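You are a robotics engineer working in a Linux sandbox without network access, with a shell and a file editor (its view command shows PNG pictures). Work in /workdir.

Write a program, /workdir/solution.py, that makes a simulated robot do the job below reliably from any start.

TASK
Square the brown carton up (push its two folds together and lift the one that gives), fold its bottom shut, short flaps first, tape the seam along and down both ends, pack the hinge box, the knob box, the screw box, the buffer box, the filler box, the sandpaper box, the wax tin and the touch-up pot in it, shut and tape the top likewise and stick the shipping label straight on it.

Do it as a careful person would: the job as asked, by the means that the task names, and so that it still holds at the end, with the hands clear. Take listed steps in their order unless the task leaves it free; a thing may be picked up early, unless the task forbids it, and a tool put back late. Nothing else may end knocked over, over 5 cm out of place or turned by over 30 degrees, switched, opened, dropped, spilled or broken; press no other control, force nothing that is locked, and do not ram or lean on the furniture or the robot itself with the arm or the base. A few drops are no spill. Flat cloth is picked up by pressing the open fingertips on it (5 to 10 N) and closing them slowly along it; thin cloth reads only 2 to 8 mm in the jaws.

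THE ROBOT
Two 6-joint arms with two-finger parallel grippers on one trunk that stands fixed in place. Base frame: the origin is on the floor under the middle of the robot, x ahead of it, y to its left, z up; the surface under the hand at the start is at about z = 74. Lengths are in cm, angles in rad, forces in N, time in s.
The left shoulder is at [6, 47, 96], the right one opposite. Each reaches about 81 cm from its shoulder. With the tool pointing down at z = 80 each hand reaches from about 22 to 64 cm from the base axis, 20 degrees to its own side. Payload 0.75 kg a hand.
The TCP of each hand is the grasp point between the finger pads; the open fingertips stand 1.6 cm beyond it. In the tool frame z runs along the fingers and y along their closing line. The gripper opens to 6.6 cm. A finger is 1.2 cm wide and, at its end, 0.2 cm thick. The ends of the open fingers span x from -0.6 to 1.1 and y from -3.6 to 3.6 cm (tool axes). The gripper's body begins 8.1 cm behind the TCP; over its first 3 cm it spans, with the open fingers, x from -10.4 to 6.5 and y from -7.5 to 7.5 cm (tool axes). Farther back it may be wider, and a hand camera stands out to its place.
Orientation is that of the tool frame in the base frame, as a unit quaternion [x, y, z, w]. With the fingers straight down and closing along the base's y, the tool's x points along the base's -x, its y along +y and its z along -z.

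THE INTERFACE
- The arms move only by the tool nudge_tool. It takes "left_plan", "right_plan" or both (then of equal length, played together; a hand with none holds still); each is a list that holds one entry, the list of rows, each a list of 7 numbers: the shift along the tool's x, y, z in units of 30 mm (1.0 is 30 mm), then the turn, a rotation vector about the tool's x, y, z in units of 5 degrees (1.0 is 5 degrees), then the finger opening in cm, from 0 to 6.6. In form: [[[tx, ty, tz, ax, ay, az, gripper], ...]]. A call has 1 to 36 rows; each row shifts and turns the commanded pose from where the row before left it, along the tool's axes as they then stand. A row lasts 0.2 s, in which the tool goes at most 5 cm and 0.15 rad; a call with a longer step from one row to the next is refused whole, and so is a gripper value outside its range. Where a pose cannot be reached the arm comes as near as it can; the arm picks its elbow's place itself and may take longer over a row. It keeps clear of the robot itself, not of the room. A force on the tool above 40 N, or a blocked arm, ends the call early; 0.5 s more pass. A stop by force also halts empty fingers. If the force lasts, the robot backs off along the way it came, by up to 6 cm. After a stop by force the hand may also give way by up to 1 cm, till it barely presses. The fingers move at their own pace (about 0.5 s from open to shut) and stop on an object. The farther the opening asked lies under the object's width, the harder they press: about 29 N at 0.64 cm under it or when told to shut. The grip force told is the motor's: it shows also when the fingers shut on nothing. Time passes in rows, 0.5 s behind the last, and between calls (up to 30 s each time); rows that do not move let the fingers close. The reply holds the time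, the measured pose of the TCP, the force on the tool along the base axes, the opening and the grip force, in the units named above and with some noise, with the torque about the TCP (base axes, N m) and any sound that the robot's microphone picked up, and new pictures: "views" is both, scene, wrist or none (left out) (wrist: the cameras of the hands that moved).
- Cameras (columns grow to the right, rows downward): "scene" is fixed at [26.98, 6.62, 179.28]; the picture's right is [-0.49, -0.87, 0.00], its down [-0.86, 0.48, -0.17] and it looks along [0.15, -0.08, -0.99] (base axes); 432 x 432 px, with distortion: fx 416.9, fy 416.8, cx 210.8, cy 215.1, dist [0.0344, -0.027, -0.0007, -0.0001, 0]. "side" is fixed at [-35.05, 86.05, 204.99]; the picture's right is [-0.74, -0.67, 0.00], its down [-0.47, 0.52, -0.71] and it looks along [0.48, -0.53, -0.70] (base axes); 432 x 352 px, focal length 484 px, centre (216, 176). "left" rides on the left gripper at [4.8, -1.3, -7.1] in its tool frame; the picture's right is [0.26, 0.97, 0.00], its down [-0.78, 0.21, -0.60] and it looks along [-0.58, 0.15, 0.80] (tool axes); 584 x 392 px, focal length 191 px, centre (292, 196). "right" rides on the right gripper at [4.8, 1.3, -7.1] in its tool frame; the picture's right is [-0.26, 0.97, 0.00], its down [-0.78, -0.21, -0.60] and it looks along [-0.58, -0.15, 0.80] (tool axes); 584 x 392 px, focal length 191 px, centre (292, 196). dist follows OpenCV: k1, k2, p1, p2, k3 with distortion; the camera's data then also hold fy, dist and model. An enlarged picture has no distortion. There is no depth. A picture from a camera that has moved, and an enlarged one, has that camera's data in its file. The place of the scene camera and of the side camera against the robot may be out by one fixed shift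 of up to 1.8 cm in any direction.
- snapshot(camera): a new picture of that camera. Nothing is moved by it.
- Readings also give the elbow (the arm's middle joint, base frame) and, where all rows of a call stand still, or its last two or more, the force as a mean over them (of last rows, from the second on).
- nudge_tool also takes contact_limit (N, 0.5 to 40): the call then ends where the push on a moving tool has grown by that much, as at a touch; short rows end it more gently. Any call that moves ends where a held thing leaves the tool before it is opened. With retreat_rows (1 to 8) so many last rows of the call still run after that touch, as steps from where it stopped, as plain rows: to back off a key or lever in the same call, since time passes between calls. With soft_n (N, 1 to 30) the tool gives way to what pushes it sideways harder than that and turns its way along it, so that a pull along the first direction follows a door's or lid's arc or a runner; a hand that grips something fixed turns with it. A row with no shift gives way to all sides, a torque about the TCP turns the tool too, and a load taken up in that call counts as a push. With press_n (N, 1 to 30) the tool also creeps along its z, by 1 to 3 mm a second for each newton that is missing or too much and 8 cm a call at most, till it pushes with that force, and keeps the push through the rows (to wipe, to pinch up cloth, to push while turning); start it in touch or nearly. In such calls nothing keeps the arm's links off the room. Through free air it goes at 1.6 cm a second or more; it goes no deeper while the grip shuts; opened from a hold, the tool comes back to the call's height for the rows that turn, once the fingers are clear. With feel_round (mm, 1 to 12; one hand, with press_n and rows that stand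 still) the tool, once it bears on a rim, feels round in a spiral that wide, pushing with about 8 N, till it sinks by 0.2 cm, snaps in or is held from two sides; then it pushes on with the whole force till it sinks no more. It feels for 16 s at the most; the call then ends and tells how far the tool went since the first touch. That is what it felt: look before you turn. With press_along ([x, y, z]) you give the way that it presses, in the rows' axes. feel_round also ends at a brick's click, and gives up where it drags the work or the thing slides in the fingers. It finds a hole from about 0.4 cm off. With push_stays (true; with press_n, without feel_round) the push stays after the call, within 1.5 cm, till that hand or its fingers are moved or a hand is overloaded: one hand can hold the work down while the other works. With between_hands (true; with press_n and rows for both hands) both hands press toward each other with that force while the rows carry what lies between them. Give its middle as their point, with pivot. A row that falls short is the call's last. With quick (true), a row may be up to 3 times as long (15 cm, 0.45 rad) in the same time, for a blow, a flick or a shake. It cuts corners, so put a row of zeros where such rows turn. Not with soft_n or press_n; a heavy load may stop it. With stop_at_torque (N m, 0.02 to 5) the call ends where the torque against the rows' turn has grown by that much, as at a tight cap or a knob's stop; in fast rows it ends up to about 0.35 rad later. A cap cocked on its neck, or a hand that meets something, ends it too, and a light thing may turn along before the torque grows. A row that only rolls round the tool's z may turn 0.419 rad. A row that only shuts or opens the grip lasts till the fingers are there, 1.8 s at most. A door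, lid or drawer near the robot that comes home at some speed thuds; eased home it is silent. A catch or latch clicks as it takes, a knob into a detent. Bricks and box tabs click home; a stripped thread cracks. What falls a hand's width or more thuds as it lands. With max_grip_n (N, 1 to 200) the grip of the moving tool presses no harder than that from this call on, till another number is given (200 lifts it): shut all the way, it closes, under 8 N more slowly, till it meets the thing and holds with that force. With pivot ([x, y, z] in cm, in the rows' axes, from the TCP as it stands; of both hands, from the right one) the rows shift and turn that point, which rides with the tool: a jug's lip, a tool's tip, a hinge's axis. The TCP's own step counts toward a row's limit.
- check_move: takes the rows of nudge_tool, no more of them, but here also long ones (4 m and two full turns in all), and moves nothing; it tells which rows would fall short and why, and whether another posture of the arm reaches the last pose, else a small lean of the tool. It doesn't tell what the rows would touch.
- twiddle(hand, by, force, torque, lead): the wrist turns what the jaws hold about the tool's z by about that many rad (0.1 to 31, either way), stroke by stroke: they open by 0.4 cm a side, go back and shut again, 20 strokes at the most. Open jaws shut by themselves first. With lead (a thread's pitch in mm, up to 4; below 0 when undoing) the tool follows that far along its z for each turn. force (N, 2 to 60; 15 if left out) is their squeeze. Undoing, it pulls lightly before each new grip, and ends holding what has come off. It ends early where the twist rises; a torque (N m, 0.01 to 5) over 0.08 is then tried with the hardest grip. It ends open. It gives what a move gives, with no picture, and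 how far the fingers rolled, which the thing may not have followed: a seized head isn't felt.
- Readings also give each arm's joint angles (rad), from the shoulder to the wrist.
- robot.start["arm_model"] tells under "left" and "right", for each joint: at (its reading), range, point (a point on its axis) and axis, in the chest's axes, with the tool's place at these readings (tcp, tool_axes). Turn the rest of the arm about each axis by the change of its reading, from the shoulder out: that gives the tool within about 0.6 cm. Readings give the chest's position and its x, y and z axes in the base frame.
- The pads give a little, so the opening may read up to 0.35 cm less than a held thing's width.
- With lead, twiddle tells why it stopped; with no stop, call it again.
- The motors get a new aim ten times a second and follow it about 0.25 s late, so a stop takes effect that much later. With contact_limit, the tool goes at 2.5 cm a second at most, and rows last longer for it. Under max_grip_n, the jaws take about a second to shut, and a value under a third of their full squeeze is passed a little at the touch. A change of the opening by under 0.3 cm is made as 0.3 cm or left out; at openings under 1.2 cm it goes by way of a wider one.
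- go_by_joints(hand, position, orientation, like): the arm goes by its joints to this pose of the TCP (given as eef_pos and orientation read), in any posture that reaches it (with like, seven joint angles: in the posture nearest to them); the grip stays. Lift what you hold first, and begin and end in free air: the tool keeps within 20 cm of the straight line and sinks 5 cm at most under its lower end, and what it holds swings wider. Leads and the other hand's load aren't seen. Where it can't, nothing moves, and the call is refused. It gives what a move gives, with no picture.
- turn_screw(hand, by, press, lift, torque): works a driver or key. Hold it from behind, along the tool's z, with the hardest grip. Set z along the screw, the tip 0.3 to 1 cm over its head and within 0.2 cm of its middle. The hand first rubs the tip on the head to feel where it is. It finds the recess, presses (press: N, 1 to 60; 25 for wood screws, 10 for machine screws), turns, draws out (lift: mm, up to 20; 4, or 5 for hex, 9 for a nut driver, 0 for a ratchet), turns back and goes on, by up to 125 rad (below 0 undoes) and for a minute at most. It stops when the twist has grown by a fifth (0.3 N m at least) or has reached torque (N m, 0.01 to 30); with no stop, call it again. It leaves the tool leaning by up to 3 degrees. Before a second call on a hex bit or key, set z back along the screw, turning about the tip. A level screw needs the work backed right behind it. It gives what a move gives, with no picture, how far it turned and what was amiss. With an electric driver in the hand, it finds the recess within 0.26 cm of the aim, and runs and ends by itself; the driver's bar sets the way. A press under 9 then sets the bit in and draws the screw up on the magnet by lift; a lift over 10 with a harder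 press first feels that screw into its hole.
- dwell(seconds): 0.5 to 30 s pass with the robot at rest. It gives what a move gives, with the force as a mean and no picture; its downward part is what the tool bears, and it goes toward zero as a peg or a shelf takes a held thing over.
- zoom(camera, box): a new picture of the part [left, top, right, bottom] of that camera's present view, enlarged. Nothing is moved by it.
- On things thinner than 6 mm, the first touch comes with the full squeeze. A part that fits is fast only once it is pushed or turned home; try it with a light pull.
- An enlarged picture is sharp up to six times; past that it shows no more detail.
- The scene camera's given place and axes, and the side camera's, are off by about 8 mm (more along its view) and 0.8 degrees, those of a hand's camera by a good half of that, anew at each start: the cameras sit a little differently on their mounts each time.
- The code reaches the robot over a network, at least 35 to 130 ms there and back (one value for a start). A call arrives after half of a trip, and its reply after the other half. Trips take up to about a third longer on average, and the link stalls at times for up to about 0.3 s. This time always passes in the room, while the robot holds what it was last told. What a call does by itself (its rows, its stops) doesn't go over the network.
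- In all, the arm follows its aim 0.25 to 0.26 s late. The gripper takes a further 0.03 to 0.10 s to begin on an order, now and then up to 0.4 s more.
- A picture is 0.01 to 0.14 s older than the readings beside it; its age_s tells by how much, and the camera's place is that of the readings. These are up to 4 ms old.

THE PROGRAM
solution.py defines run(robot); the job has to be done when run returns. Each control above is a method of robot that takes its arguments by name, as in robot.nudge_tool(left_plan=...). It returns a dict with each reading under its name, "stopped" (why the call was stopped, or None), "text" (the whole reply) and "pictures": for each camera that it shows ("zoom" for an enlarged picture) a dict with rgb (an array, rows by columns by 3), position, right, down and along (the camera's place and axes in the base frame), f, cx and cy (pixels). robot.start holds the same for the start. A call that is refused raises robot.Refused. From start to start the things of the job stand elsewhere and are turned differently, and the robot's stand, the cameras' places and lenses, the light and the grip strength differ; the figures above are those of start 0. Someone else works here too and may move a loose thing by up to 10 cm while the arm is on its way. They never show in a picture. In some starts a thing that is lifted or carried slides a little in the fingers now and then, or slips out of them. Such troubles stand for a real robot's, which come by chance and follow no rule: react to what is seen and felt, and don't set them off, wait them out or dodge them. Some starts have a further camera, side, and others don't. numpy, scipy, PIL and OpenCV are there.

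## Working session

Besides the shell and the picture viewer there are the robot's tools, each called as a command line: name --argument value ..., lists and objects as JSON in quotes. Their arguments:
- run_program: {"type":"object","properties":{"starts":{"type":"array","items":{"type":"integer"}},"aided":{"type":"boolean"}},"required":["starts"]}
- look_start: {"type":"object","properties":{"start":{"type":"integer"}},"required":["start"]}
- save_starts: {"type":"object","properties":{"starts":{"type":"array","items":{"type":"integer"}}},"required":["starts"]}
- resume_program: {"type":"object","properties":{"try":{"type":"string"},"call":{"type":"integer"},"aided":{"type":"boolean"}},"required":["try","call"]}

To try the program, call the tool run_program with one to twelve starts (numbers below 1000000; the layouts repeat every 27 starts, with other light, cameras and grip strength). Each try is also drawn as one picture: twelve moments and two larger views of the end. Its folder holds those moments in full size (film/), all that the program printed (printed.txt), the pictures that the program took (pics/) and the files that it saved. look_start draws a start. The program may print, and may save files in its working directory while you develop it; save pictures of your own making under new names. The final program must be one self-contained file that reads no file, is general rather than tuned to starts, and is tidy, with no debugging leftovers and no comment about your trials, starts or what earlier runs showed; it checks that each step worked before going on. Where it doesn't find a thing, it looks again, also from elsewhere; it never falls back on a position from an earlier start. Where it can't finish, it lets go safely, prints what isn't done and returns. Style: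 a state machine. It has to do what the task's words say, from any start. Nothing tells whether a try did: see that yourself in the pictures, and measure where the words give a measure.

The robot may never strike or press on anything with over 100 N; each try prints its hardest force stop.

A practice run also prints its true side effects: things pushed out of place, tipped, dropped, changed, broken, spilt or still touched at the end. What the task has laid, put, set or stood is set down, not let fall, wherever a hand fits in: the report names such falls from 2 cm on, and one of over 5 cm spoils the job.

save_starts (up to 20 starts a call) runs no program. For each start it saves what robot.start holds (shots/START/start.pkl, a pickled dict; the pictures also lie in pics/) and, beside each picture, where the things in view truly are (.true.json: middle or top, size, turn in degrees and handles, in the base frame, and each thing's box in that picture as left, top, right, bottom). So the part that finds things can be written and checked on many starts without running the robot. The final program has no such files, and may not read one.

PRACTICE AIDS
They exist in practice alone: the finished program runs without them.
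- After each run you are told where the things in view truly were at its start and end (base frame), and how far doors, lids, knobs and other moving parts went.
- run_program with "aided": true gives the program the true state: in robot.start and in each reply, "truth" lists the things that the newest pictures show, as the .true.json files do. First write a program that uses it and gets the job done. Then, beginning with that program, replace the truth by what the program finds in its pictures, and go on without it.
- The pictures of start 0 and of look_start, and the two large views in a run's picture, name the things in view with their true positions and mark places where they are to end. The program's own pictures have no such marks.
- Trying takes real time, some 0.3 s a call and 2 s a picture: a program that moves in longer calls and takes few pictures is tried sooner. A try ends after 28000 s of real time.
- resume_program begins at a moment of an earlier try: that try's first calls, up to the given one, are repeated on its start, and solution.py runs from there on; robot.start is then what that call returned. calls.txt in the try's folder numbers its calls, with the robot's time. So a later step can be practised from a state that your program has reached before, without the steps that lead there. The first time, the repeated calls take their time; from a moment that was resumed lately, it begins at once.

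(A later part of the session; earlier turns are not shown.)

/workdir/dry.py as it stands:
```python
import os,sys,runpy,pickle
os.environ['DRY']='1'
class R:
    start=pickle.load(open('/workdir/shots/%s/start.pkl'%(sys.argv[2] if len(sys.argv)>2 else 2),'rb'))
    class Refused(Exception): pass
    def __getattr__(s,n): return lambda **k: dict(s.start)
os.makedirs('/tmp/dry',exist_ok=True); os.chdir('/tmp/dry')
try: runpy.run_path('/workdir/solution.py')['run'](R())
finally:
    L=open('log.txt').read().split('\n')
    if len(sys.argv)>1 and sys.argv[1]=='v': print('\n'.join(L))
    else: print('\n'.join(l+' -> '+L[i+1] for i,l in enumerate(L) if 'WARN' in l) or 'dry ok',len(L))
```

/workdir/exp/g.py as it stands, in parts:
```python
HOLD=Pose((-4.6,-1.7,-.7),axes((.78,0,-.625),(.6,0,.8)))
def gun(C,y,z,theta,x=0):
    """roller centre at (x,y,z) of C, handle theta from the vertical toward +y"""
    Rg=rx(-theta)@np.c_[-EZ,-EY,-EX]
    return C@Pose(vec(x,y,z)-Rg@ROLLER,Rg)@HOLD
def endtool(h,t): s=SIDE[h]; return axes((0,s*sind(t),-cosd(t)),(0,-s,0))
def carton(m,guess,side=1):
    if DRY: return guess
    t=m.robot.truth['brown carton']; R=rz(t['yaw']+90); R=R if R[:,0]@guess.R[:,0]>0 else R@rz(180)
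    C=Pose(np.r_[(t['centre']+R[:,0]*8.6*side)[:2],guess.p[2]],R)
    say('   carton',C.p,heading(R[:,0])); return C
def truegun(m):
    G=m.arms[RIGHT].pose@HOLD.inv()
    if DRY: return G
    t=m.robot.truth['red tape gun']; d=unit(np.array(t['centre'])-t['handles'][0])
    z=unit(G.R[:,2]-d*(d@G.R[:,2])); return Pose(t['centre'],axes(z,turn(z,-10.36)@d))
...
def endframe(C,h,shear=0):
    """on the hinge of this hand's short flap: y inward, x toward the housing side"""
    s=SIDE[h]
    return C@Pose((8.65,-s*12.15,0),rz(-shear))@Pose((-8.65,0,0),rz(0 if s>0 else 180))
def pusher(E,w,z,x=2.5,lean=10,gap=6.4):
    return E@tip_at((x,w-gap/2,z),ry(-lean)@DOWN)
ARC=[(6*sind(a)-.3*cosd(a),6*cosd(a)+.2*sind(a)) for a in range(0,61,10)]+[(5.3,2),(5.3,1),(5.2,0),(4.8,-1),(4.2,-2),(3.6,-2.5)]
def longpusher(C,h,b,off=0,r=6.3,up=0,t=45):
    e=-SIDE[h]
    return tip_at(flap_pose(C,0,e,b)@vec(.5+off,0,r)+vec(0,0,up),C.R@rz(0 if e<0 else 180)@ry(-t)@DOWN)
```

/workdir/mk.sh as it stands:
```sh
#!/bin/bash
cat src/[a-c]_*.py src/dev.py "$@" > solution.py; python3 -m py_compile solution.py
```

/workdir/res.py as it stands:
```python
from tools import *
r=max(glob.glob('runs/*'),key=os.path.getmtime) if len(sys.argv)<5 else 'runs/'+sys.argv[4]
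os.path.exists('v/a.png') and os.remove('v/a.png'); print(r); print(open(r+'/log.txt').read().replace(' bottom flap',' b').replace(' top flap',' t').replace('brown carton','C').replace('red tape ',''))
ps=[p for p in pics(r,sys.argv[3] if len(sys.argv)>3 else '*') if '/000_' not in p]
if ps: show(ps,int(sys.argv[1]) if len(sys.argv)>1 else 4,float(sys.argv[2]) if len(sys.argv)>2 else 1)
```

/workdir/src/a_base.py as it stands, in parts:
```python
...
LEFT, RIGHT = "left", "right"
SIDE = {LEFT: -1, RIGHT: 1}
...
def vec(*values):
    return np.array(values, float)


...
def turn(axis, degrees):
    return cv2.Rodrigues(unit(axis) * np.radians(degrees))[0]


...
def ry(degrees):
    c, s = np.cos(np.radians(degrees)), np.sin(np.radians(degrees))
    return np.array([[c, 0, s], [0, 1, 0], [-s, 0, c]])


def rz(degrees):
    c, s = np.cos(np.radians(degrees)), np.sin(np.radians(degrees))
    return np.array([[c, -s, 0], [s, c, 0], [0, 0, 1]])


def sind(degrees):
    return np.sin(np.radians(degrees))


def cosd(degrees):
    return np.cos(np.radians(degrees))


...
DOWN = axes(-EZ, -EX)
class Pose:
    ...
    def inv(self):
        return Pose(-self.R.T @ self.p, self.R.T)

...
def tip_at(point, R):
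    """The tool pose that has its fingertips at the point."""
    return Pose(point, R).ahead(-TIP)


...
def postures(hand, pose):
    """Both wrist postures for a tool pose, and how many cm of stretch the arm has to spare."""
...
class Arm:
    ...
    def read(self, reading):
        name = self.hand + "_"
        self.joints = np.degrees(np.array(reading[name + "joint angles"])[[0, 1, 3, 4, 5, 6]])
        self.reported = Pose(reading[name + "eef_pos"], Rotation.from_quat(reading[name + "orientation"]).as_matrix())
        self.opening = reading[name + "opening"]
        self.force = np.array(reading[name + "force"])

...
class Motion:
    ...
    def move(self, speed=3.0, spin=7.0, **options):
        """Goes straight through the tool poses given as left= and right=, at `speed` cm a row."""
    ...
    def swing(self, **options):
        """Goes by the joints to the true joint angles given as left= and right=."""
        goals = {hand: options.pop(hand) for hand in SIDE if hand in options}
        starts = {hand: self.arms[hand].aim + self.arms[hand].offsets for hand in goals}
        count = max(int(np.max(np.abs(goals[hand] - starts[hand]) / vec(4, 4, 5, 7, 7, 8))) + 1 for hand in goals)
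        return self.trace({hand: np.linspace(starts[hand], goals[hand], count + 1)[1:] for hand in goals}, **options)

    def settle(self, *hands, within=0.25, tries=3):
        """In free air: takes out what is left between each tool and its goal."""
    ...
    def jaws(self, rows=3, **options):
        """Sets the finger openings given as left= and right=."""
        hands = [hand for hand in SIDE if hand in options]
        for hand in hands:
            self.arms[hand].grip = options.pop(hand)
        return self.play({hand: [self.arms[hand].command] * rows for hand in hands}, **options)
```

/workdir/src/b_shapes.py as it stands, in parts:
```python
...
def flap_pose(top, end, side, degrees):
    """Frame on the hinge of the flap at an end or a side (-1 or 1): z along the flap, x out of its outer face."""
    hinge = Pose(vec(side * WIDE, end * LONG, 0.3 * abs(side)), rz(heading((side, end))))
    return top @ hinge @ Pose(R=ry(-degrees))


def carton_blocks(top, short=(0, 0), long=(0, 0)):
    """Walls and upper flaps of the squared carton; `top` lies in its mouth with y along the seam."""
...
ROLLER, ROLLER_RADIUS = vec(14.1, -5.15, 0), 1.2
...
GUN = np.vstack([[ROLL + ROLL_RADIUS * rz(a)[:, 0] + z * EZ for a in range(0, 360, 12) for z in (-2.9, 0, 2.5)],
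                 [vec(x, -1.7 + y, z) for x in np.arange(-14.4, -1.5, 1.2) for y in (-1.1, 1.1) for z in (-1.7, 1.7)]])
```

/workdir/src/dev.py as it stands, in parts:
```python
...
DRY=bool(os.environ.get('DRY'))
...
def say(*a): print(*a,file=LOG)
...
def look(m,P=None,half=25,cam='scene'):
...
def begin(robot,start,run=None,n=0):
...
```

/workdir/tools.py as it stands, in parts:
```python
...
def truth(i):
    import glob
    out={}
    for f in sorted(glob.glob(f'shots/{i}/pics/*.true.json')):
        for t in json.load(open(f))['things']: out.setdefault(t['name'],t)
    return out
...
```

```bash
cd /workdir; tail -3 runs/048_start2/calls.txt | cut -c1-150; cat > exp/e21.py <<'E'
def run(robot):
    m,L,R=begin(robot,2,'048_start2',94)
    C=Pose((33.1,-8.9,92.6),rz(50)); W=Pose((35.3,-8,92.6),rz(55)); c=W.p
    grips={h:C.inv()@a.goal for h,a in m.arms.items()}
    m.move(**{h:W@g+vec(0,0,.8) for h,g in grips.items()},speed=1,free=False); look(m,c,20)
    m.move(**{h:W@g for h,g in grips.items()},speed=1,free=False)
    m.strict=False
    m.jaws(left=5,right=5); m.strict=True
    m.move(**{h:[a.goal+vec(0,0,4),a.goal+W.R@vec(0,-3*SIDE[h],15)] for h,a in m.arms.items()},speed=2,free=False)
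    look(m,c,24); C=carton(m,W); L.grip=R.grip=6.4
    m.world=carton_blocks(C,(90,90))
    m.swing(**{h:postures(h,longpusher(C,h,0,2,up=6))[0][0] for h in SIDE})
    m.move(**{h:longpusher(C,h,0,1.5) for h in SIDE}); m.world=None
    for bs in((0,15,30,45),(60,75,90,95)):
        m.move(**{h:[longpusher(C,h,b) for b in bs] for h in SIDE},speed=1.2,free=False); look(m,c,22)
    if not DRY: m.robot.dwell(seconds=10)
    m.move(**{h:[longpusher(C,h,b) for b in (75,60,45)]+[longpusher(C,h,40,1,up=6)] for h in SIDE},speed=2,free=False)
    look(m,c,22); C=carton(m,W)
    G=Pose((44.9,-46.1,76.9),rz(10)); R.grip=5; L.grip=6.6
    m.world=carton_blocks(C,(90,90),(49,49))
    g=G@Pose((-4.1,-1.7,-.55),DOWN@rz(180))
    def hold(z,y=7): return C@tip_at((0,y,z),endtool(LEFT,35))
    m.swing(left=postures(LEFT,hold(11))[0][0],right=postures(RIGHT,g+vec(0,0,16))[0][0])
    m.move(right=g+vec(0,0,5),left=hold(8))
    m.world=carton_blocks(C,(90,90),(90,90))
    m.move(right=g,left=hold(-1.2),speed=1,free=False)
    m.jaws(right=0,rows=5)
    m.move(right=[g+vec(-4,-1,12),g+vec(-4,-1,24)],speed=1.2,free=False); R.held=HOLD.inv()@GUN
    m.swing(right=postures(RIGHT,gun(C,-18,-3,-25))[0][0],free=False); m.settle(RIGHT)
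    look(m,c+C.R@vec(0,-12,3),22); C=carton(m,C); say(C.inv()@truegun(m)@ROLLER)
E
./mk.sh exp/g.py exp/e21.py; python3 dry.py v
```

```text
92 181.1 s zoom
93 185.6 s nudge_tool
94 185.7 s zoom
95 l tip [25.5 -3.3 90.9] q [ 65  36  63   9  77 -63] r tip [ 46.3 -14.   90.9] q [ 39  28  77   2  66 -11]
96 l tip [25.5 -3.3 90.1] q [ 65  36  64   9  75 -64] r tip [ 46.3 -14.   90.1] q [ 39  28  78   2  64 -11]
97 l tip [25.5 -3.3 90.1] q [ 65  36  64   9  75 -64] r tip [ 46.3 -14.   90.1] q [ 39  28  78   2  64 -11]
98 l tip [ 23.   -1.6 105.1] q [ 67  31  44   9 100 -58] r tip [ 48.7 -15.7 105.1] q [ 35  30  46   2  95 -13]
  WARN left slack -17 at 15/16 q=[ 37.  55.  11.  47. 105. -71.]
99 l tip [ 41.6   1.2 105.1] q [ 37  55  11  47 105 -71] r tip [ 28.9 -17.1 105.2] q [ 51 -25 125   5  35  -7]
  WARN left slack 1 at 0/3 q=[ 37.  48.  29.  45.  98. -79.]
100 l tip [41.4  0.7 99.2] q [ 37  46  41  45  91 -86] r tip [ 29.2 -16.7  99.2] q [ 51 -20 133   8  22 -10]
101 l tip [37.9 -4.3 97.7] q [ 44  48  40  45  86 -82] r tip [ 32.7 -11.7  97.7] q [ 52  -7 124   7  18  -9]
  WARN right singular 9
102 l tip [36.6 -6.1 92.8] q [ 46  49  46  45  79 -86] r tip [34.  -9.9 92.8] q [ 52   2 124  13   9 -15]
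  WARN left slack -17 at 7/8 q=[ 42.  56.  11.  46. 101. -68.]; right singular 11
103 l tip [ 38.4  -3.1 104.6] q [ 42  56  11  46 101 -68] r tip [ 32.  -12.7 104.7] q [ 52 -14 117   4  32  -6]
  WARN left slack -14 at 0/22 q=[ 44.  54.  14.  42.  99. -63.]
104 l tip [ 29.6  -4.  103.6] q [ 73  20  72 -24  62  44] r tip [ 41.2 -48.5  90.8] q [ -2   4 112   0  64 168]
105 l tip [ 29.6  -4.  100.6] q [ 73  20  77 -25  57  47] r tip [ 41.2 -48.5  79.8] q [ -2  17 119   0  44 168]
  WARN left finger/flap short +1 0.1 at 9/10; left finger/flap long -1 -0.1 at 9/10; left finger/flap long +1 -0.1 at 9/10
106 l tip [29.6 -4.  91.4] q [ 73  25  87 -31  43  57] r tip [ 41.2 -48.5  74.8] q [ -2  24 120   0  35 168]
107 r tip [ 41.2 -48.5  74.8] q [ -2  24 120   0  35 168]
108 r tip [ 37.2 -49.5  98.8] q [ -5  -8 110   0  78 165]
109 r tip [ 59.6 -23.  104. ] q [ 10  36  49  43  82 -38]
[ -0. -18.  -3.]
```

```bash
cd /workdir; python3 - <<'E'
s=open('exp/g.py').read()
i=s.index('def longpusher')
s=s[:i]+'''def longpusher(C,h,b,off=0,r=6.3,up=0,y=0):
    e=-SIDE[h]; F=flap_pose(C,0,e,b); t,g=(45,np.interp(b,[0,80],[-28,0])) if h==LEFT else (33,0)
    return tip_at(F@vec(.5+off,0,r)+C.R@vec(0,y,up),turn(F.R[:,0],g)@C.R@rz(0 if e<0 else 180)@ry(-t)@DOWN)
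'''
open('exp/g.py','w').write(s)
s=open('exp/e21.py').read()
s=s.replace("longpusher(C,h,0,2,up=6)","longpusher(C,h,0,3,up=5,y=-9*SIDE[h])").replace("longpusher(C,h,40,1,up=6)","longpusher(C,h,40,1,up=5,y=-7*SIDE[h])")
open('exp/e21.py','w').write(s)
E
./mk.sh exp/g.py exp/e21.py; python3 dry.py v | sed -n 5,14p
```

```text
99 l tip [ 34.9   7.1 104.2] q [  36    8   96   53   61 -121] r tip [ 35.7 -23.1 104.2] q [ 32 -16 114  16  52 -30]
100 l tip [41.4  0.7 99.2] q [  38   28   76   53   60 -120] r tip [ 29.2 -16.7  99.2] q [ 51 -15 123   3  39  -5]
101 l tip [37.9 -4.3 97.7] q [ 44  48  40  45  86 -95] r tip [ 32.7 -11.7  97.7] q [ 52  -3 114   3  37  -5]
102 l tip [36.6 -6.1 92.8] q [ 46  49  46  45  79 -86] r tip [34.  -9.9 92.8] q [ 52   5 114   3  28  -5]
103 l tip [ 32.9   0.7 103.7] q [  44   26   66   45   81 -100] r tip [ 37.7 -16.7 103.7] q [ 40  -6 105  11  50 -20]
104 l tip [ 29.6  -4.  103.6] q [ 73  20  72 -24  62  44] r tip [ 41.2 -48.5  90.8] q [ -2   4 112   0  64 168]
105 l tip [ 29.6  -4.  100.6] q [ 73  20  77 -25  57  47] r tip [ 41.2 -48.5  79.8] q [ -2  17 119   0  44 168]
  WARN left finger/flap short +1 0.1 at 9/10; left finger/flap long -1 -0.1 at 9/10; left finger/flap long +1 -0.1 at 9/10
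106 l tip [29.6 -4.  91.4] q [ 73  25  87 -31  43  57] r tip [ 41.2 -48.5  74.8] q [ -2  24 120   0  35 168]
107 r tip [ 41.2 -48.5  74.8] q [ -2  24 120   0  35 168]
```

resume_program --try "048_start2" --call 94 --aided true

```text
start 2: the program crashed; ended at 201 s after 11 calls; force stops 0; side effects: kit carton is still touched; kit carton back bottom is still touched; kit carton front bottom is still touched; picture: runs/049_start2/film.png
truly, at the start (base frame, cm): brown carton middle [41.0, -3.5, 74.2], turned -90.0 degrees; hinge box middle [37.1, 13.9, 75.8], turned -92.0 degrees; brown carton inside top [36.5, -3.5, 82.8], turned -90.0 degrees; knob box middle [27.5, 25.7, 76.0], turned 158.0 degrees; screw box middle [65.2, 21.4, 75.4], turned -83.0 degrees; buffer box middle [35.7, 29.5, 75.1], turned -169.0 degrees; filler box middle [52.3, 16.1, 75.1], turned -78.0 degrees; sandpaper box middle [47.8, 30.5, 75.2], turned -45.0 degrees; wax tin middle [61.5, -5.5, 75.3], turned -15.0 degrees; touch-up pot middle [36.5, 22.1, 76.0], turned -11.0 degrees; shipping label middle [65.5, -28.0, 81.5], turned -90.0 degrees; brown carton back bottom flap middle [31.6, -20.5, 75.2], turned to 0.0 degrees (shut 90.0, open 0.0); brown carton front bottom flap middle [31.6, -3.5, 74.2], turned to 0.0 degrees (shut 90.0, open 0.0); end rail middle [39.0, 42.5, 84.3], turned -90.0 degrees; brown carton left bottom flap middle [32.0, 0.0, 74.9], turned to 0.0 degrees (shut 90.0, open 0.0); brown carton back wall middle [41.0, -20.5, 75.2], turned to 178.0 degrees (shut 90.0, open 0.0)
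truly, at the end (base frame, cm): brown carton middle [35.3, -12.8, 87.6], turned -37.0 degrees; hinge box middle [37.1, 13.9, 75.8], turned -92.0 degrees; brown carton inside top [40.5, -5.8, 92.0], turned -37.0 degrees; knob box middle [27.5, 25.7, 76.0], turned 158.0 degrees; screw box middle [65.2, 21.4, 75.4], turned -83.0 degrees; buffer box middle [35.7, 29.5, 75.1], turned -169.0 degrees; filler box middle [52.3, 16.1, 75.1], turned -78.0 degrees; sandpaper box middle [47.8, 30.5, 75.2], turned -45.0 degrees; wax tin middle [61.5, -5.5, 75.3], turned -15.0 degrees; touch-up pot middle [36.5, 22.1, 76.0], turned -11.0 degrees; shipping label middle [65.5, -28.0, 81.5], turned -90.0 degrees; brown carton back bottom flap middle [45.1, -0.7, 96.5], turned to 26.2 degrees (shut 90.0, open 0.0); brown carton front bottom flap middle [35.3, -12.8, 97.0], turned to -1.1 degrees (shut 90.0, open 0.0); brown carton left bottom flap middle [34.3, -1.4, 93.0], turned to 80.0 degrees (shut 90.0, open 0.0); brown carton back wall middle [46.2, 0.8, 87.5], turned to 92.3 degrees (shut 90.0, open 0.0); brown carton left wall middle [31.0, 1.3, 87.6], turned to 87.7 degrees (shut 90.0, open 0.0)
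truly, parts that move: brown carton back bottom flap turns from 90 (shut) to 0 (open) degrees: 0 at the start, -8.8 to 26.7 on the way, 26.2 at the end; brown carton front bottom flap turns from 90 (shut) to 0 (open) degrees: 0 at the start, -2.5 to 5.1 on the way, -1.1 at the end; brown carton left bottom flap turns from 90 (shut) to 0 (open) degrees: 0 at the start, 0 to 138.2 on the way, 80 at the end; brown carton back wall turns from 90 (shut) to 0 (open) degrees: 178 at the start, 87.8 to 178 on the way, 92.3 at the end; brown carton right bottom flap turns from 90 (shut) to 0 (open) degrees: -0 at the start, -0 to 172 on the way, 105.3 at the end; brown carton right wall turns from 90 (shut) to 0 (open) degrees: 82.8 at the start, 82.8 to 92.2 on the way, 87.9 at the end; brown carton right top flap turns from 90 (shut) to 0 (open) degrees: -0 at the start, -0 to -0 on the way, -0 at the end; brown carton left wall turns from 90 (shut) to 0 (open) degrees: 86.2 at the start, 85.9 to 89.2 on the way, 87.7 at the end
Traceback (most recent call last):
  File "solution.py", line 637, in run
    m.move(**{h:[longpusher(C,h,b) for b in bs] for h in SIDE},speed=1.2,free=False); look(m,c,22)
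    ~~~~~~^^^^^^^^^^^^^^^^^^^^^^^^^^^^^^^^^^^^^^^^^^^^^^^^^^^^^^^^^^^^^^^^^^^^^^^^^^
  File "solution.py", line 341, in move
    return self.trace({hand: path[1:] for hand, path in paths.items()}, **options)
           ~~~~~~~~~~^^^^^^^^^^^^^^^^^^^^^^^^^^^^^^^^^^^^^^^^^^^^^^^^^^^^^^^^^^^^^
  File "solution.py", line 496, in trace
    return super().trace(paths,**o)
           ~~~~~~~~~~~~~^^^^^^^^^^^
  File "solution.py", line 320, in trace
    stopped = self.play({hand: self.arms[hand].commands(
  File "solution.py", line 510, in play
    if r and 'row\'s line' not in r and getattr(s,'strict',True): raise Trouble(r)
                                                                  ^^^^^^^^^^^^^^^^
devmod.Trouble: stopped in row 7 (left hand): the arm was blocked (hand on something outside); the commanded pose is now the measured one
```

```bash
cd /workdir; python3 res.py 3 0.8
```

```text
runs/049_start2
95 187.3  l tip [24.7 -3.5 91.1] err [-0.8 -0.2 0.2] F [-10 13 1] g 1.10 r tip [46.8 -14.6 91.2] err [0.5 -0.5 0.3] F [-3 -9 -3] g 0.43
    front b -2 | left b 135 | left wall 89 | right b 172 | right t -0 | right wall 89 C [30.5, -15.1, 87.8] yaw -36.0 tilt 90
97 188.3  l tip [24.9 -3.8 91.2] err [-0.6 -0.5 1.1] F [-4 -1 18] g 0.95 r tip [47.1 -14.7 90.8] err [0.8 -0.6 0.7] F [8 -4 5] g 0.45
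98 189.8  l tip [25.6 -3.6 90.7] err [0.1 -0.3 0.6] F [-1 -3 7] g 4.93 r tip [46.3 -14. 90.4] err [0.1 0. 0.3] F [2 1 3] g 4.97 left_mean force: [-0.67, -2.53, 7.75] right_mean force: [2.6, 0.35, 3.12]
99 192.0  l tip [23.2 -1.6 104.7] err [0.1 -0. -0.4] F [0 0 -4] g 4.93 r tip [48.5 -15.6 105.5] err [-0.3 0.1 0.4] F [-9 -6 -5] g 4.97
    back b -1 | front b -1 | left b 79 | left wall 88 | right b 105 | right wall 88 C [30.5, -14.9, 87.6] yaw -36.0 tilt 90
   carton [35.55 -7.94 92.6 ] 54.0
101 195.6  l tip [35.7 7. 104.3] err [0.3 -0.2 0.1] F [7 -5 2] g 6.43 r tip [35.6 -23. 104.3] err [-0.1 0. 0.1] F [4 3 3] g 6.35
102 197.1  l tip [41.8 1.1 99.2] err [0. 0.4 0. ] F [-7 5 -1] g 6.43 r tip [29.3 -16.6 99.7] err [0. -0.1 0.4] F [0 -1 2] g 6.35
103 199.3  l tip [41.7 -1.7 99.2] err [3.4 2.6 1.5] F [2 26 9] g 6.37 r tip [32.3 -12.4 97. ] err [-0.6 -0.7 -0.7] F [-18 -24 2] g 6.35
    back b 24 | back wall 92 | front b 4 | left b 80 | right b 105 C [33.0, -13.3, 87.6] yaw -37.0 tilt 91
105 201.4  l tip [44.4 -0.8 98.8] err [0. 0. 0.] F [-4 6 0] g 6.44 r tip [33. -11.1 92.3] err [0. 0. 0.] F [-1 -2 -3] g 6.35 stopped in row 7 (left hand): the arm was blocked (hand on something outside); the commanded pose is now the measured one
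```

View /workdir/v/a.png

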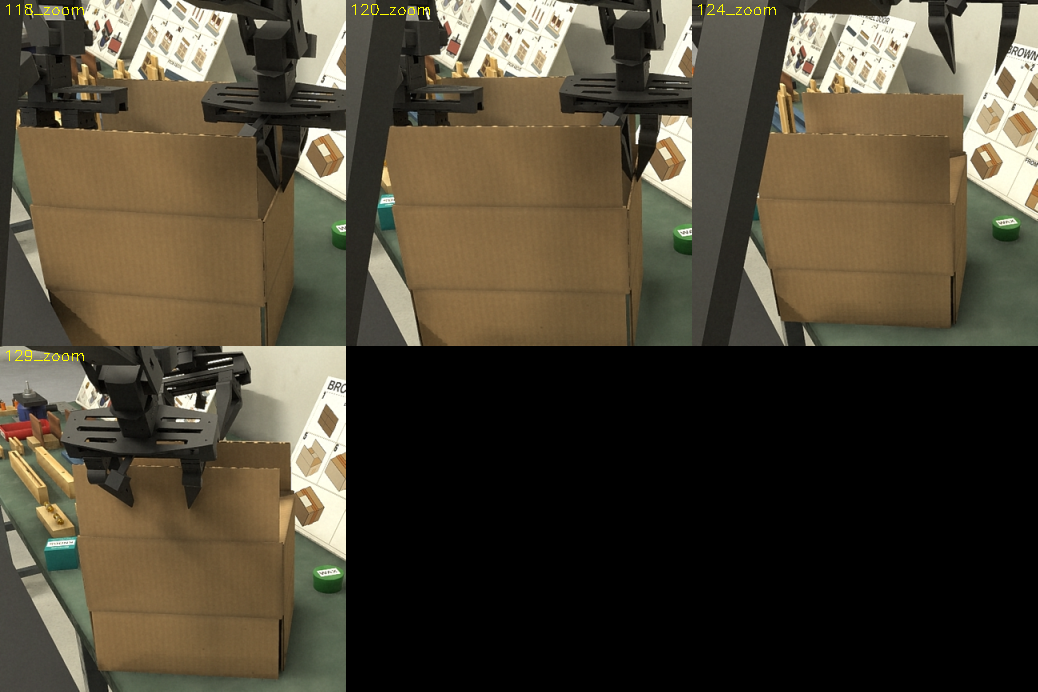

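```bash
cd /workdir; python3 - <<'E'
s=open('exp/e21.py').read()
s=s.replace("    grips={","""    m.strict=False
    m.jaws(left=4); E=endframe(C,LEFT)
    m.move(left=pusher(E,2.4,-4.3,gap=4,lean=15),speed=1,free=False); look(m,c,20)
    m.jaws(left=0,rows=5); look(m,c,20)
    grips={""")
s=s.replace("    m.move(**{h:W@g for h,g in grips.items()},speed=1,free=False)\n","    m.move(**{h:W@g for h,g in grips.items()},speed=1,free=False); look(m,c,20)\n")
open('exp/e21.py','w').write(s)
E
./mk.sh exp/g.py exp/e21.py; python3 dry.py
```

```text
  WARN left finger/flap short +1 0.1 at 9/10; left finger/flap long -1 -0.1 at 9/10; left finger/flap long +1 -0.1 at 9/10 -> 109 l tip [29.6 -4.  91.4] q [ 73  25  87 -31  43  57] r tip [ 41.2 -48.5  74.8] q [ -2  24 120   0  35 168] 21
```

resume_program --try "048_start2" --call 94 --aided true

```text
start 2: the program ran to its end; ended at 256 s after 32 calls; force stops 0; side effects: kit carton back bottom is still touched; kit carton front bottom is still touched; kit gun is still touched; picture: runs/050_start2/film.png
truly, at the start (base frame, cm): brown carton middle [41.0, -3.5, 74.2], turned -90.0 degrees; hinge box middle [37.1, 13.9, 75.8], turned -92.0 degrees; brown carton inside top [36.5, -3.5, 82.8], turned -90.0 degrees; knob box middle [27.5, 25.7, 76.0], turned 158.0 degrees; screw box middle [65.2, 21.4, 75.4], turned -83.0 degrees; buffer box middle [35.7, 29.5, 75.1], turned -169.0 degrees; filler box middle [52.3, 16.1, 75.1], turned -78.0 degrees; sandpaper box middle [47.8, 30.5, 75.2], turned -45.0 degrees; wax tin middle [61.5, -5.5, 75.3], turned -15.0 degrees; touch-up pot middle [36.5, 22.1, 76.0], turned -11.0 degrees; shipping label middle [65.5, -28.0, 81.5], turned -90.0 degrees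; brown carton back bottom flap middle [31.6, -20.5, 75.2], turned to 0.0 degrees (shut 90.0, open 0.0); brown carton front bottom flap middle [31.6, -3.5, 74.2], turned to 0.0 degrees (shut 90.0, open 0.0); end rail middle [39.0, 42.5, 84.3], turned -90.0 degrees; brown carton left bottom flap middle [32.0, 0.0, 74.9], turned to 0.0 degrees (shut 90.0, open 0.0); brown carton back wall middle [41.0, -20.5, 75.2], turned to 178.0 degrees (shut 90.0, open 0.0)
truly, at the end (base frame, cm): brown carton middle [29.8, -14.0, 87.6], turned -36.0 degrees; hinge box middle [37.1, 13.9, 75.8], turned -92.0 degrees; brown carton inside top [34.9, -7.0, 92.1], turned -36.0 degrees; knob box middle [27.5, 25.7, 76.0], turned 158.0 degrees; screw box middle [65.2, 21.4, 75.4], turned -83.0 degrees; buffer box middle [35.7, 29.5, 75.1], turned -169.0 degrees; filler box middle [52.3, 16.1, 75.1], turned -78.0 degrees; sandpaper box middle [47.8, 30.5, 75.2], turned -45.0 degrees; wax tin middle [61.5, -5.5, 75.3], turned -15.0 degrees; touch-up pot middle [36.5, 22.1, 76.0], turned -11.0 degrees; shipping label middle [65.5, -28.0, 81.5], turned -90.0 degrees; brown carton left bottom flap middle [28.7, -2.5, 91.5], turned to 100.9 degrees (shut 90.0, open 0.0); red tape gun middle [57.0, -23.3, 100.7], turned 146.0 degrees; brown carton left wall middle [25.3, 0.1, 87.6], turned to 88.3 degrees (shut 90.0, open 0.0); brown carton front bottom flap middle [32.3, -10.5, 92.7], turned to 89.9 degrees (shut 90.0, open 0.0); brown carton back bottom flap middle [37.9, -3.7, 92.7], turned to 90.7 degrees (shut 90.0, open 0.0)
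truly, parts that move: brown carton back bottom flap turns from 90 (shut) to 0 (open) degrees: 0 at the start, -0.9 to 90.8 on the way, 90.7 at the end; brown carton front bottom flap turns from 90 (shut) to 0 (open) degrees: 0 at the start, -1.5 to 89.9 on the way, 89.9 at the end; brown carton left bottom flap turns from 90 (shut) to 0 (open) degrees: 0 at the start, 0 to 172 on the way, 100.9 at the end; brown carton back wall turns from 90 (shut) to 0 (open) degrees: 178 at the start, 91.4 to 178 on the way, 91.4 at the end; brown carton right bottom flap turns from 90 (shut) to 0 (open) degrees: 172 at the start, 105.4 to 172 on the way, 105.4 at the end; brown carton right wall turns from 90 (shut) to 0 (open) degrees: 87.8 at the start, 86.9 to 88.3 on the way, 87.6 at the end; brown carton left wall turns from 90 (shut) to 0 (open) degrees: 87.8 at the start, 86.9 to 88.6 on the way, 88.3 at the end; brown carton left top flap turns from 90 (shut) to 0 (open) degrees: 0.6 at the start, 0.6 to 0.6 on the way, 0.6 at the end
```

```bash
cd /workdir; python3 res.py 5 0.6
```

```text
runs/050_start2
95 187.2  l tip [23.3 -3.8 91.4] err [-0.4 -0.3 1.3] F [1 -4 4] g 3.96 left_mean force: [-0.05, -4.19, 3.41] right_mean force: [3.52, -2.35, 8.72]
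96 188.5  l tip [23. -3.7 89.7] err [0.5 -0.4 1.4] F [5 -10 5] g 4.03
    left b 132 | left t 1 | left wall 87 | right b 172 | right wall 87 C [27.3, -15.3, 87.6] yaw -40.0 tilt 90
98 190.5  l tip [22.2 -3.7 89.6] err [-0.3 -0.4 1.3] F [0 -5 6] g 0.58 left_mean force: [0.32, -4.72, 6.27] right_mean force: [3.53, -1.95, 8.01]
    left b 172 | left t 1 | left wall 87 | right b 172 | right wall 87 C [27.3, -15.6, 87.6] yaw -39.0 tilt 90
100 192.1  l tip [24. -3.3 89.6] err [-0.2 -0. 0.5] F [-7 10 0] g 0.59 r tip [46.4 -14.3 91.2] err [0.2 -0.3 0.3] F [-4 -6 -2] g 0.41
    left b 172 | left t 1 | left wall 88 | right b 172 | right wall 88 C [29.9, -15.0, 87.9] yaw -36.0 tilt 90
102 193.1  l tip [24.1 -3.8 89.5] err [-0.1 -0.5 1.2] F [-1 -3 19] g 0.58 r tip [46.8 -14.4 90.8] err [0.6 -0.4 0.7] F [5 -2 6] g 0.43
    left b 172 | left t 1 | left wall 87 | right b 172 | right wall 87 C [30.2, -15.3, 87.6] yaw -34.0 tilt 90
104 194.7  l tip [24.7 -3.5 88.6] err [0.4 -0.2 0.3] F [1 -4 5] g 5.00 r tip [46.3 -14. 90.5] err [0.1 0.1 0.3] F [-3 -1 0] g 4.95 left_mean force: [0.63, -2.23, 5.97] right_mean force: [-0.62, -1.5, 1.91]
105 197.0  l tip [21.9 -1.6 103. ] err [0.1 0. -0.3] F [0 1 -4] g 4.99 r tip [48.5 -15.7 105.4] err [-0.2 0. 0.3] F [-10 -6 -6] g 4.95
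    back b -1 | front b -1 | left b 111 | left wall 88 | right b 111 | right wall 88 C [28.9, -14.3, 87.6] yaw -37.0 tilt 90
   carton [34.08 -7.43 92.6 ] 53.0
107 200.9  l tip [34.5 7.6 104.1] err [0.2 -0. -0.1] F [7 -6 1] g 6.39 r tip [33.8 -22.5 104.4] err [-0.1 -0. 0.2] F [7 3 1] g 6.35
108 202.4  l tip [40.6 1.4 99.2] err [0.1 0.4 0. ] F [-7 6 -1] g 6.39 r tip [27.6 -15.9 99.7] err [-0.1 0. 0.5] F [0 -1 3] g 6.35
109 204.6  l tip [37.8 -3.1 98.1] err [1. 0.7 0.4] F [-7 12 -1] g 6.41 r tip [31.1 -11.1 97.8] err [-0.2 -0.1 0.1] F [-7 -10 1] g 6.35
    back b 40 | back wall 92 | front b 25 | left b 111 | right b 111 C [30.2, -13.4, 87.6] yaw -37.0 tilt 90
111 207.0  l tip [36.4 -5.3 94.2] err [0.9 0.3 1.3] F [5 1 7] g 6.41 r tip [32.8 -8.9 93.5] err [0.1 0.4 0.6] F [-3 0 8] g 6.37
    back b 80 | back wall 92 | front b 85 | left b 110 | right b 110 C [29.8, -13.9, 87.6] yaw -37.0 tilt 90
114 220.3  l tip [31.9 1.2 103.9] err [-0. -0.1 0.2] F [8 -8 2] g 6.39 r tip [36. -16.2 103.7] err [-0.2 0.1 0. ] F [0 1 -4] g 6.35
    back b 47 | front b 51 | left b 101 | left wall 89 | right b 105 C [29.7, -14.0, 87.6] yaw -36.0 tilt 90
   carton [34.75 -7.04 92.6 ] 54.0
117 230.9  l tip [29. -3. 103.6] err [-0.1 -0. 0. ] F [3 -10 3] g 6.39 r tip [41.1 -48.3 90.5] err [-0. 0.2 -0.2] F [1 1 2] g 4.95
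118 232.5  l tip [29. -3.1 100.6] err [-0.2 -0.1 0. ] F [0 -2 3] g 6.39 r tip [41.1 -48.3 79.8] err [-0.1 0.2 0.1] F [2 0 3] g 4.95
119 235.6  l tip [29.1 -3.3 92.9] err [0. -0.4 1.5] F [-2 0 15] g 6.46 r tip [41.3 -48.2 74.6] err [0.1 0.3 -0.1] F [1 -1 2] g 4.95
120 237.5  r tip [41.2 -48.2 74.5] err [0.1 0.3 -0.2] F [0 0 7] g 2.23 left_mean force: [-2.59, 0.47, 15.29] right_mean force: [0.24, 0.13, 5.29]
121 242.3  r tip [37. -49.7 98. ] err [-0.1 -0.2 -0.7] F [1 0 -8] g 2.20
123 254.1  r tip [58.8 -22.5 103. ] err [0. -0. -0.9] F [-12 -3 -7] g 2.20
124 255.2  r tip [59. -22.4 103.2] err [0.2 0. -0.7] F [9 2 -4] g 2.20
125 256.2  r tip [58.8 -22.5 104. ] err [-0. -0.1 0.1] F [14 4 -1] g 2.20
    back b 91 | front b 90 | left b 101 | left wall 88 C [29.8, -14.0, 87.6] yaw -36.0 tilt 90 gun [57.0, -23.3, 100.7] yaw 146.0 tilt 89
   carton [34.85 -7.04 92.6 ] 54.0
[ -0.3  -16.87  -2.52]
```

View /workdir/v/a.png

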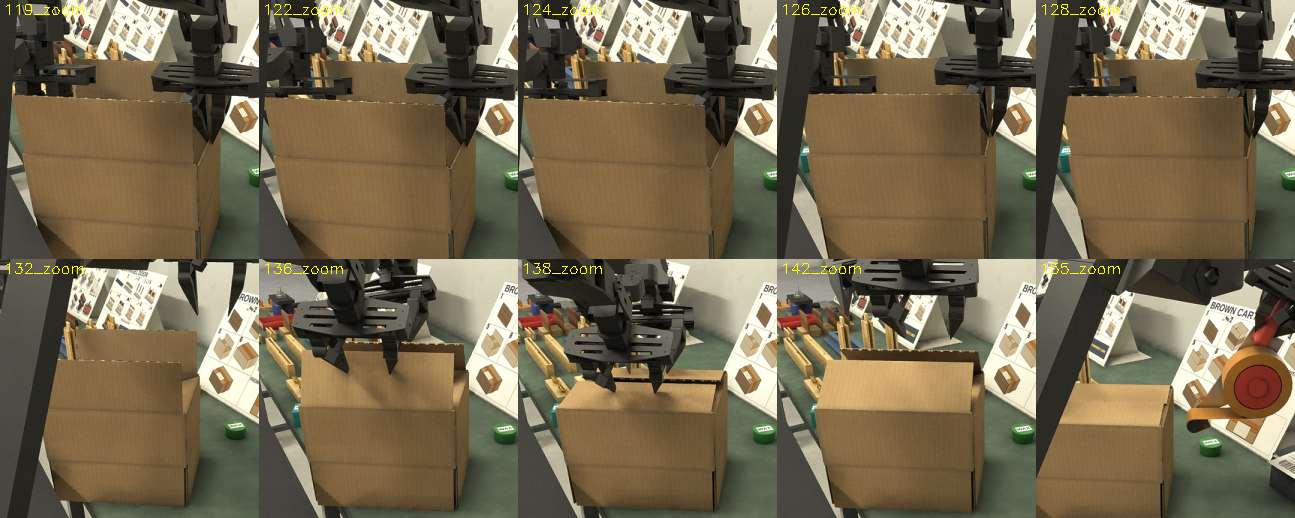

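```bash
cd /workdir; tail -1 runs/050_start2/calls.txt; cat > exp/e22.py <<'E'
def run(robot):
    m,L,R=begin(robot,2,'050_start2',126)
    C=Pose((34.85,-7.04,92.6),rz(54)); c=C.p
    def g(y,z,th): return gun(C,y-.8,z-.3,th,x=.3)
    def see(y,cam='scene'):
        look(m,C@vec(0,y,2),16,cam)
        if not DRY and m.robot.truth['red tape gun']['n']==m.robot.n: say('    roller',C.inv()@truegun(m)@ROLLER)
    m.world=None
    m.move(right=[g(-15,-5,-25),g(-12.2,-5,-25)],speed=.6,free=False); see(-10)
    edge=[g(-12.3-.1*cosd(a),.3+.1*sind(a),-25+a/9) for a in(0,45,90)]
    m.move(right=[g(-12.2,-1,-25),g(-12.2,.3,-25)],speed=.6,free=False); see(-10)
    m.move(right=[g(-11.5,.7,-20),g(-9,.5,-10),g(-4,.5,0),g(2,.5,0)],speed=.8,free=False); see(-4)
    m.move(left=[L.goal+vec(0,0,5)+C.R@vec(0,3,0),longpusher(C,LEFT,90,3,r=2,y=5)]); see(0)
    m.move(left=longpusher(C,LEFT,90,-1.3,r=2,y=3),speed=1,free=False)
    m.move(right=[g(8,.5,20),g(11.5,.5,40)],speed=.8,free=False); see(5); see(8,'side')
    m.move(right=[g(12.4,.3,45),g(12.6,-1,50),g(12.4,-4.5,50)],speed=.5,spin=3,free=False); see(5); see(12,'side')
    m.move(right=[g(12.6,-4.5,35)],speed=.5,spin=3,free=False); see(12,'side')
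    m.move(right=[g(13,-4.5,22)],speed=.5,spin=3,free=False); see(12,'side')
E
./mk.sh exp/g.py exp/e22.py; python3 dry.py v
```

```text
126 256.4 s zoom
127 r tip [ 55.  -19.2 101.7] q [ 15  26  70  44  69 -41]
128 r tip [ 55.  -19.2 107. ] q [ 15  26  60  42  77 -34]
129 r tip [ 37.8  -6.7 110.3] q [51  4 83  2 54 -4]
130 l tip [34.7  1.3 96.4] q [ 42  32  70  46  77 -95]
131 l tip [36.3  0.1 92.1] q [ 41  39  67  47  75 -98]
132 r tip [ 20.4   5.9 108.4] q [ 93  26  63 -52  81  28]
133 r tip [ 17.6   8.  101.7] q [ 97  36  63 -60  83  34]
134 r tip [ 20.7   5.7 104.1] q [ 91  24  72 -50  73  35]
135 r tip [ 23.5   3.7 105.3] q [ 84  16  79 -39  63  34]
```

resume_program --try "050_start2" --call 126 --aided true

```text
start 2: the program ran to its end; ended at 293 s after 19 calls; force stops 0; side effects: kit carton back bottom is still touched; kit gun is still touched; picture: runs/051_start2/film.png
truly, at the start (base frame, cm): brown carton middle [41.0, -3.5, 74.2], turned -90.0 degrees; hinge box middle [37.1, 13.9, 75.8], turned -92.0 degrees; brown carton inside top [36.5, -3.5, 82.8], turned -90.0 degrees; knob box middle [27.5, 25.7, 76.0], turned 158.0 degrees; screw box middle [65.2, 21.4, 75.4], turned -83.0 degrees; buffer box middle [35.7, 29.5, 75.1], turned -169.0 degrees; filler box middle [52.3, 16.1, 75.1], turned -78.0 degrees; sandpaper box middle [47.8, 30.5, 75.2], turned -45.0 degrees; wax tin middle [61.5, -5.5, 75.3], turned -15.0 degrees; touch-up pot middle [36.5, 22.1, 76.0], turned -11.0 degrees; shipping label middle [65.5, -28.0, 81.5], turned -90.0 degrees; brown carton back bottom flap middle [31.6, -20.5, 75.2], turned to 0.0 degrees (shut 90.0, open 0.0); brown carton front bottom flap middle [31.6, -3.5, 74.2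], turned to 0.0 degrees (shut 90.0, open 0.0); end rail middle [39.0, 42.5, 84.3], turned -90.0 degrees; brown carton left bottom flap middle [32.0, 0.0, 74.9], turned to 0.0 degrees (shut 90.0, open 0.0); brown carton back wall middle [41.0, -20.5, 75.2], turned to 178.0 degrees (shut 90.0, open 0.0)
truly, at the end (base frame, cm): brown carton middle [30.6, -8.7, 87.6], turned -64.0 degrees; hinge box middle [37.1, 13.9, 75.8], turned -92.0 degrees; brown carton inside top [38.4, -4.9, 92.1], turned -64.0 degrees; knob box middle [27.5, 25.7, 76.0], turned 158.0 degrees; screw box middle [65.2, 21.4, 75.4], turned -83.0 degrees; buffer box middle [35.7, 29.5, 75.1], turned -169.0 degrees; filler box middle [52.3, 16.1, 75.1], turned -78.0 degrees; sandpaper box middle [47.8, 30.5, 75.2], turned -45.0 degrees; wax tin middle [61.5, -5.5, 75.3], turned -15.0 degrees; touch-up pot middle [36.5, 22.1, 76.0], turned -11.0 degrees; shipping label middle [65.5, -28.0, 81.5], turned -90.0 degrees; brown carton left bottom flap middle [35.0, 1.9, 91.5], turned to 100.7 degrees (shut 90.0, open 0.0); brown carton back bottom flap middle [42.6, -3.6, 92.7], turned to 90.6 degrees (shut 90.0, open 0.0); brown carton front bottom flap middle [33.7, -7.2, 95.3], turned to 53.0 degrees (shut 90.0, open 0.0); brown carton left wall middle [33.3, 5.8, 87.6], turned to 87.7 degrees (shut 90.0, open 0.0); red tape gun middle [23.4, -1.5, 101.2], turned -81.0 degrees
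truly, parts that move: brown carton back bottom flap turns from 90 (shut) to 0 (open) degrees: 0 at the start, -0.9 to 90.8 on the way, 90.6 at the end; brown carton front bottom flap turns from 90 (shut) to 0 (open) degrees: 0 at the start, -1.5 to 90.1 on the way, 53 at the end; brown carton left bottom flap turns from 90 (shut) to 0 (open) degrees: 0 at the start, 0 to 172 on the way, 100.7 at the end; brown carton back wall turns from 90 (shut) to 0 (open) degrees: 178 at the start, 91.4 to 178 on the way, 91.4 at the end; brown carton right bottom flap turns from 90 (shut) to 0 (open) degrees: 172 at the start, 105.4 to 172 on the way, 105.4 at the end; brown carton right wall turns from 90 (shut) to 0 (open) degrees: 87.8 at the start, 86.9 to 88.3 on the way, 87.6 at the end; brown carton left wall turns from 90 (shut) to 0 (open) degrees: 87.8 at the start, 86.9 to 88.7 on the way, 87.7 at the end; brown carton left top flap turns from 90 (shut) to 0 (open) degrees: 0.6 at the start, 0.6 to 0.6 on the way, 0.6 at the end
```

```bash
cd /workdir; python3 res.py 4 0.8
```

```text
runs/051_start2
127 259.2  r tip [55.7 -20.1 101.6] err [0.6 -0.8 -0.1] F [14 0 -2] g 2.20
    back b 91 | front b 90 | left b 101 | left wall 88 C [29.8, -14.0, 87.6] yaw -36.0 tilt 90 gun [54.4, -20.6, 98.0] yaw 140.0 tilt 91
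    roller [  0.92 -13.85  -5.84]
129 262.0  r tip [55.4 -20.1 106.6] err [0.4 -0.9 -0.4] F [-3 -3 -9] g 2.21
    back b 91 | front b 90 | left b 101 | left wall 88 C [29.8, -14.0, 87.6] yaw -36.0 tilt 90 gun [54.1, -20.7, 103.0] yaw 141.0 tilt 91
    roller [  0.43 -13.82  -0.99]
131 269.0  r tip [38.2 -6.9 110.4] err [0.4 -0.1 0.2] F [3 6 1] g 2.25 heard: rip, snap
    back b 91 | front b 90 | left b 101 | left wall 88 C [29.1, -13.9, 87.6] yaw -38.0 tilt 90 gun [35.6, -11.8, 106.6] yaw -132.0 tilt 58
    roller [-10.13   2.35   1.87]
133 274.2  l tip [34.9 1.4 96.7] err [0.1 0.2 0.3] F [-6 6 0] g 6.61
    back b 56 | front b 53 | left b 101 | left wall 89 C [28.9, -8.5, 87.6] yaw -61.0 tilt 90 gun [36.0, -11.5, 106.3] yaw -129.0 tilt 64
    roller [-8.32  1.77  0.74]
135 276.0  l tip [36.6 -0.1 92.9] err [0.3 -0.2 0.8] F [-7 6 4] g 6.61
136 282.5  r tip [20.3 5.9 108.1] err [-0.2 -0. -0.3] F [0 -10 -8] g 2.18
    back b 91 | front b 53 | left b 101 | left wall 88 C [30.6, -8.7, 87.6] yaw -64.0 tilt 90 gun [21.2, -0.3, 105.9] yaw -66.0 tilt 75
    roller [-6.96 10.51 -0.33]
    back b 91 | front b 53 | left b 101 | left wall 88 C [30.6, -8.7, 87.6] yaw -64.0 tilt 90 gun [21.2, -0.3, 105.9] yaw -66.0 tilt 75
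    roller [-6.96 10.51 -0.33]
139 287.4  r tip [17.4 8.2 101.4] err [-0.3 0.3 -0.2] F [-1 0 0] g 2.18
    back b 91 | front b 53 | left b 101 | left wall 88 C [30.6, -8.7, 87.6] yaw -64.0 tilt 90 gun [18.7, 1.9, 100.0] yaw -61.0 tilt 78
    roller [-6.43 11.67 -5.4 ]
    back b 91 | front b 53 | left b 101 | left wall 88 C [30.6, -8.7, 87.6] yaw -64.0 tilt 90 gun [18.7, 1.9, 100.0] yaw -61.0 tilt 78
    roller [-6.43 11.67 -5.4 ]
142 290.6  r tip [20.5 6. 103.5] err [-0.2 0.2 -0.5] F [-1 11 -2] g 2.18
    back b 91 | front b 53 | left b 101 | left wall 88 C [30.6, -8.7, 87.6] yaw -64.0 tilt 90 gun [21.2, 0.0, 100.9] yaw -69.0 tilt 74
    roller [-6.58 12.03 -5.75]
144 293.1  r tip [23.3 4.1 104.8] err [-0.2 0.4 -0.5] F [0 12 -2] g 2.18
    back b 91 | front b 53 | left b 101 | left wall 88 C [30.6, -8.7, 87.6] yaw -64.0 tilt 90 gun [23.4, -1.5, 101.2] yaw -81.0 tilt 72
    roller [-6.5  12.43 -5.8 ]
```

View /workdir/v/a.png

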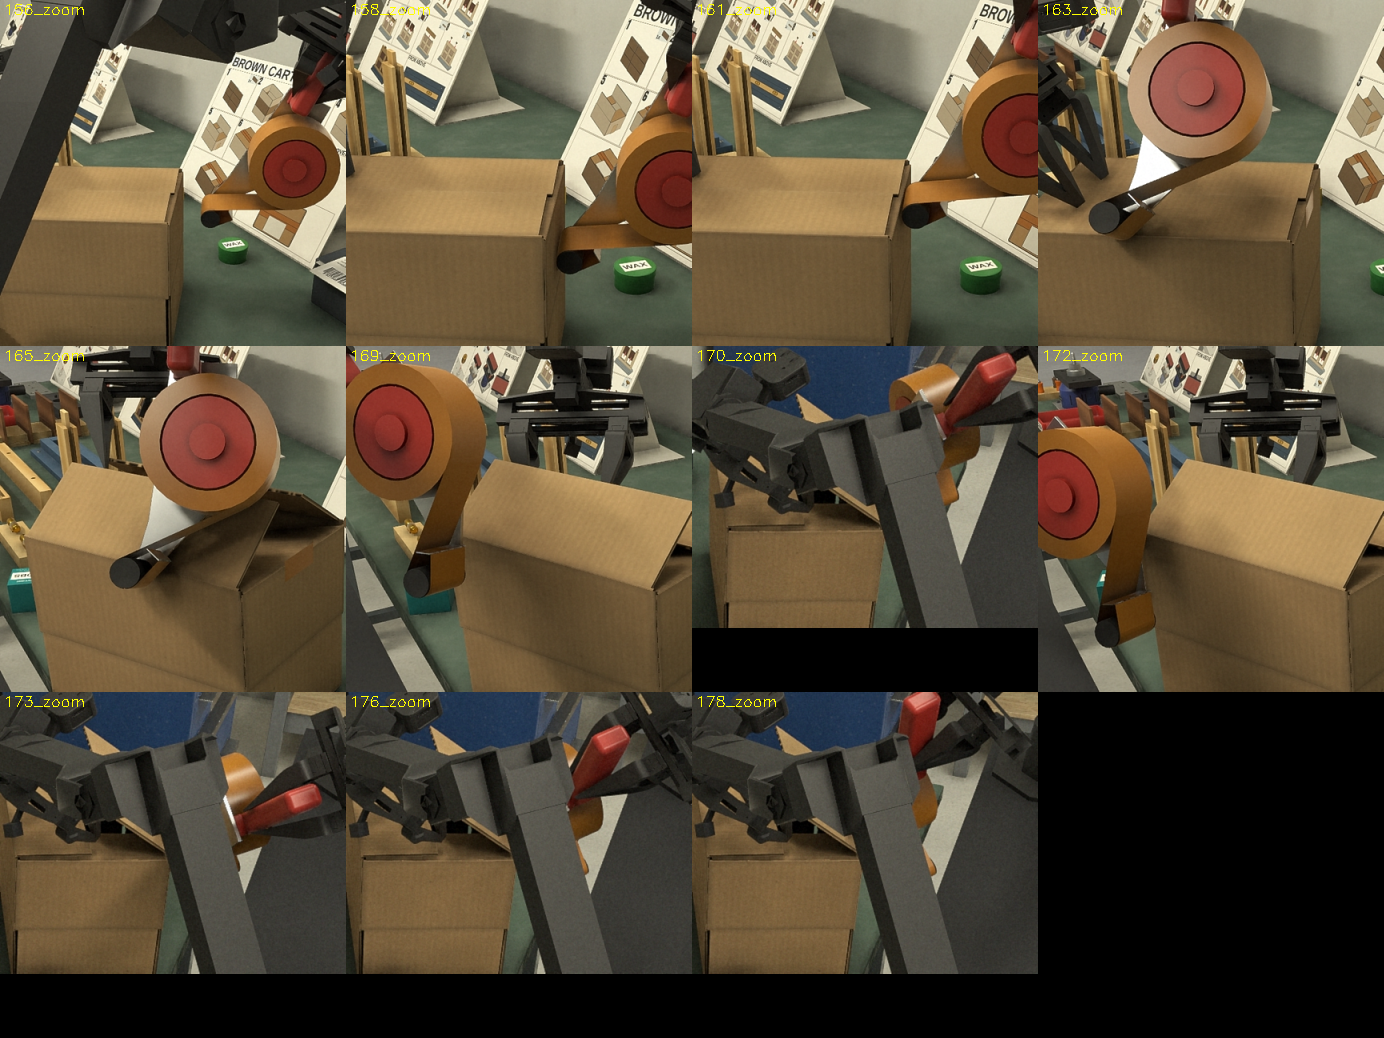

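```bash
cd /workdir; cat > exp/e22.py <<'E'
def run(robot):
    m,L,R=begin(robot,2,'050_start2',126)
    C=Pose((34.85,-7.04,92.6),rz(54)); c=C.p
    def g(y,z,th): return gun(C,y-.8,z+.7,th,x=-.3)
    def see(y,cam='scene'):
        look(m,C@vec(0,y,2),13,cam)
        if not DRY and m.robot.truth['red tape gun']['n']==m.robot.n: say('    roller',C.inv()@truegun(m)@ROLLER)
    m.world=None
    m.move(right=[g(-15,-5,-25),g(-12.4,-5,-25)],speed=.6,free=False); see(-10)
    for way in([(-12.4,-2,-25)],[(-12.4,.5,-25)],[(-12.4,2,-22)],[(-10.8,2,-18),(-10.5,.8,-15)],[(-8,.8,-10)],[(-4,.8,0)],[(2,.8,0)]):
        m.move(right=[g(*w) for w in way],speed=.6,spin=4,free=False); see(-8)
E
./mk.sh exp/g.py exp/e22.py; python3 dry.py; sed -i "s/' b').replace/' b').replace/" res.py
```

```text
dry ok 9
```

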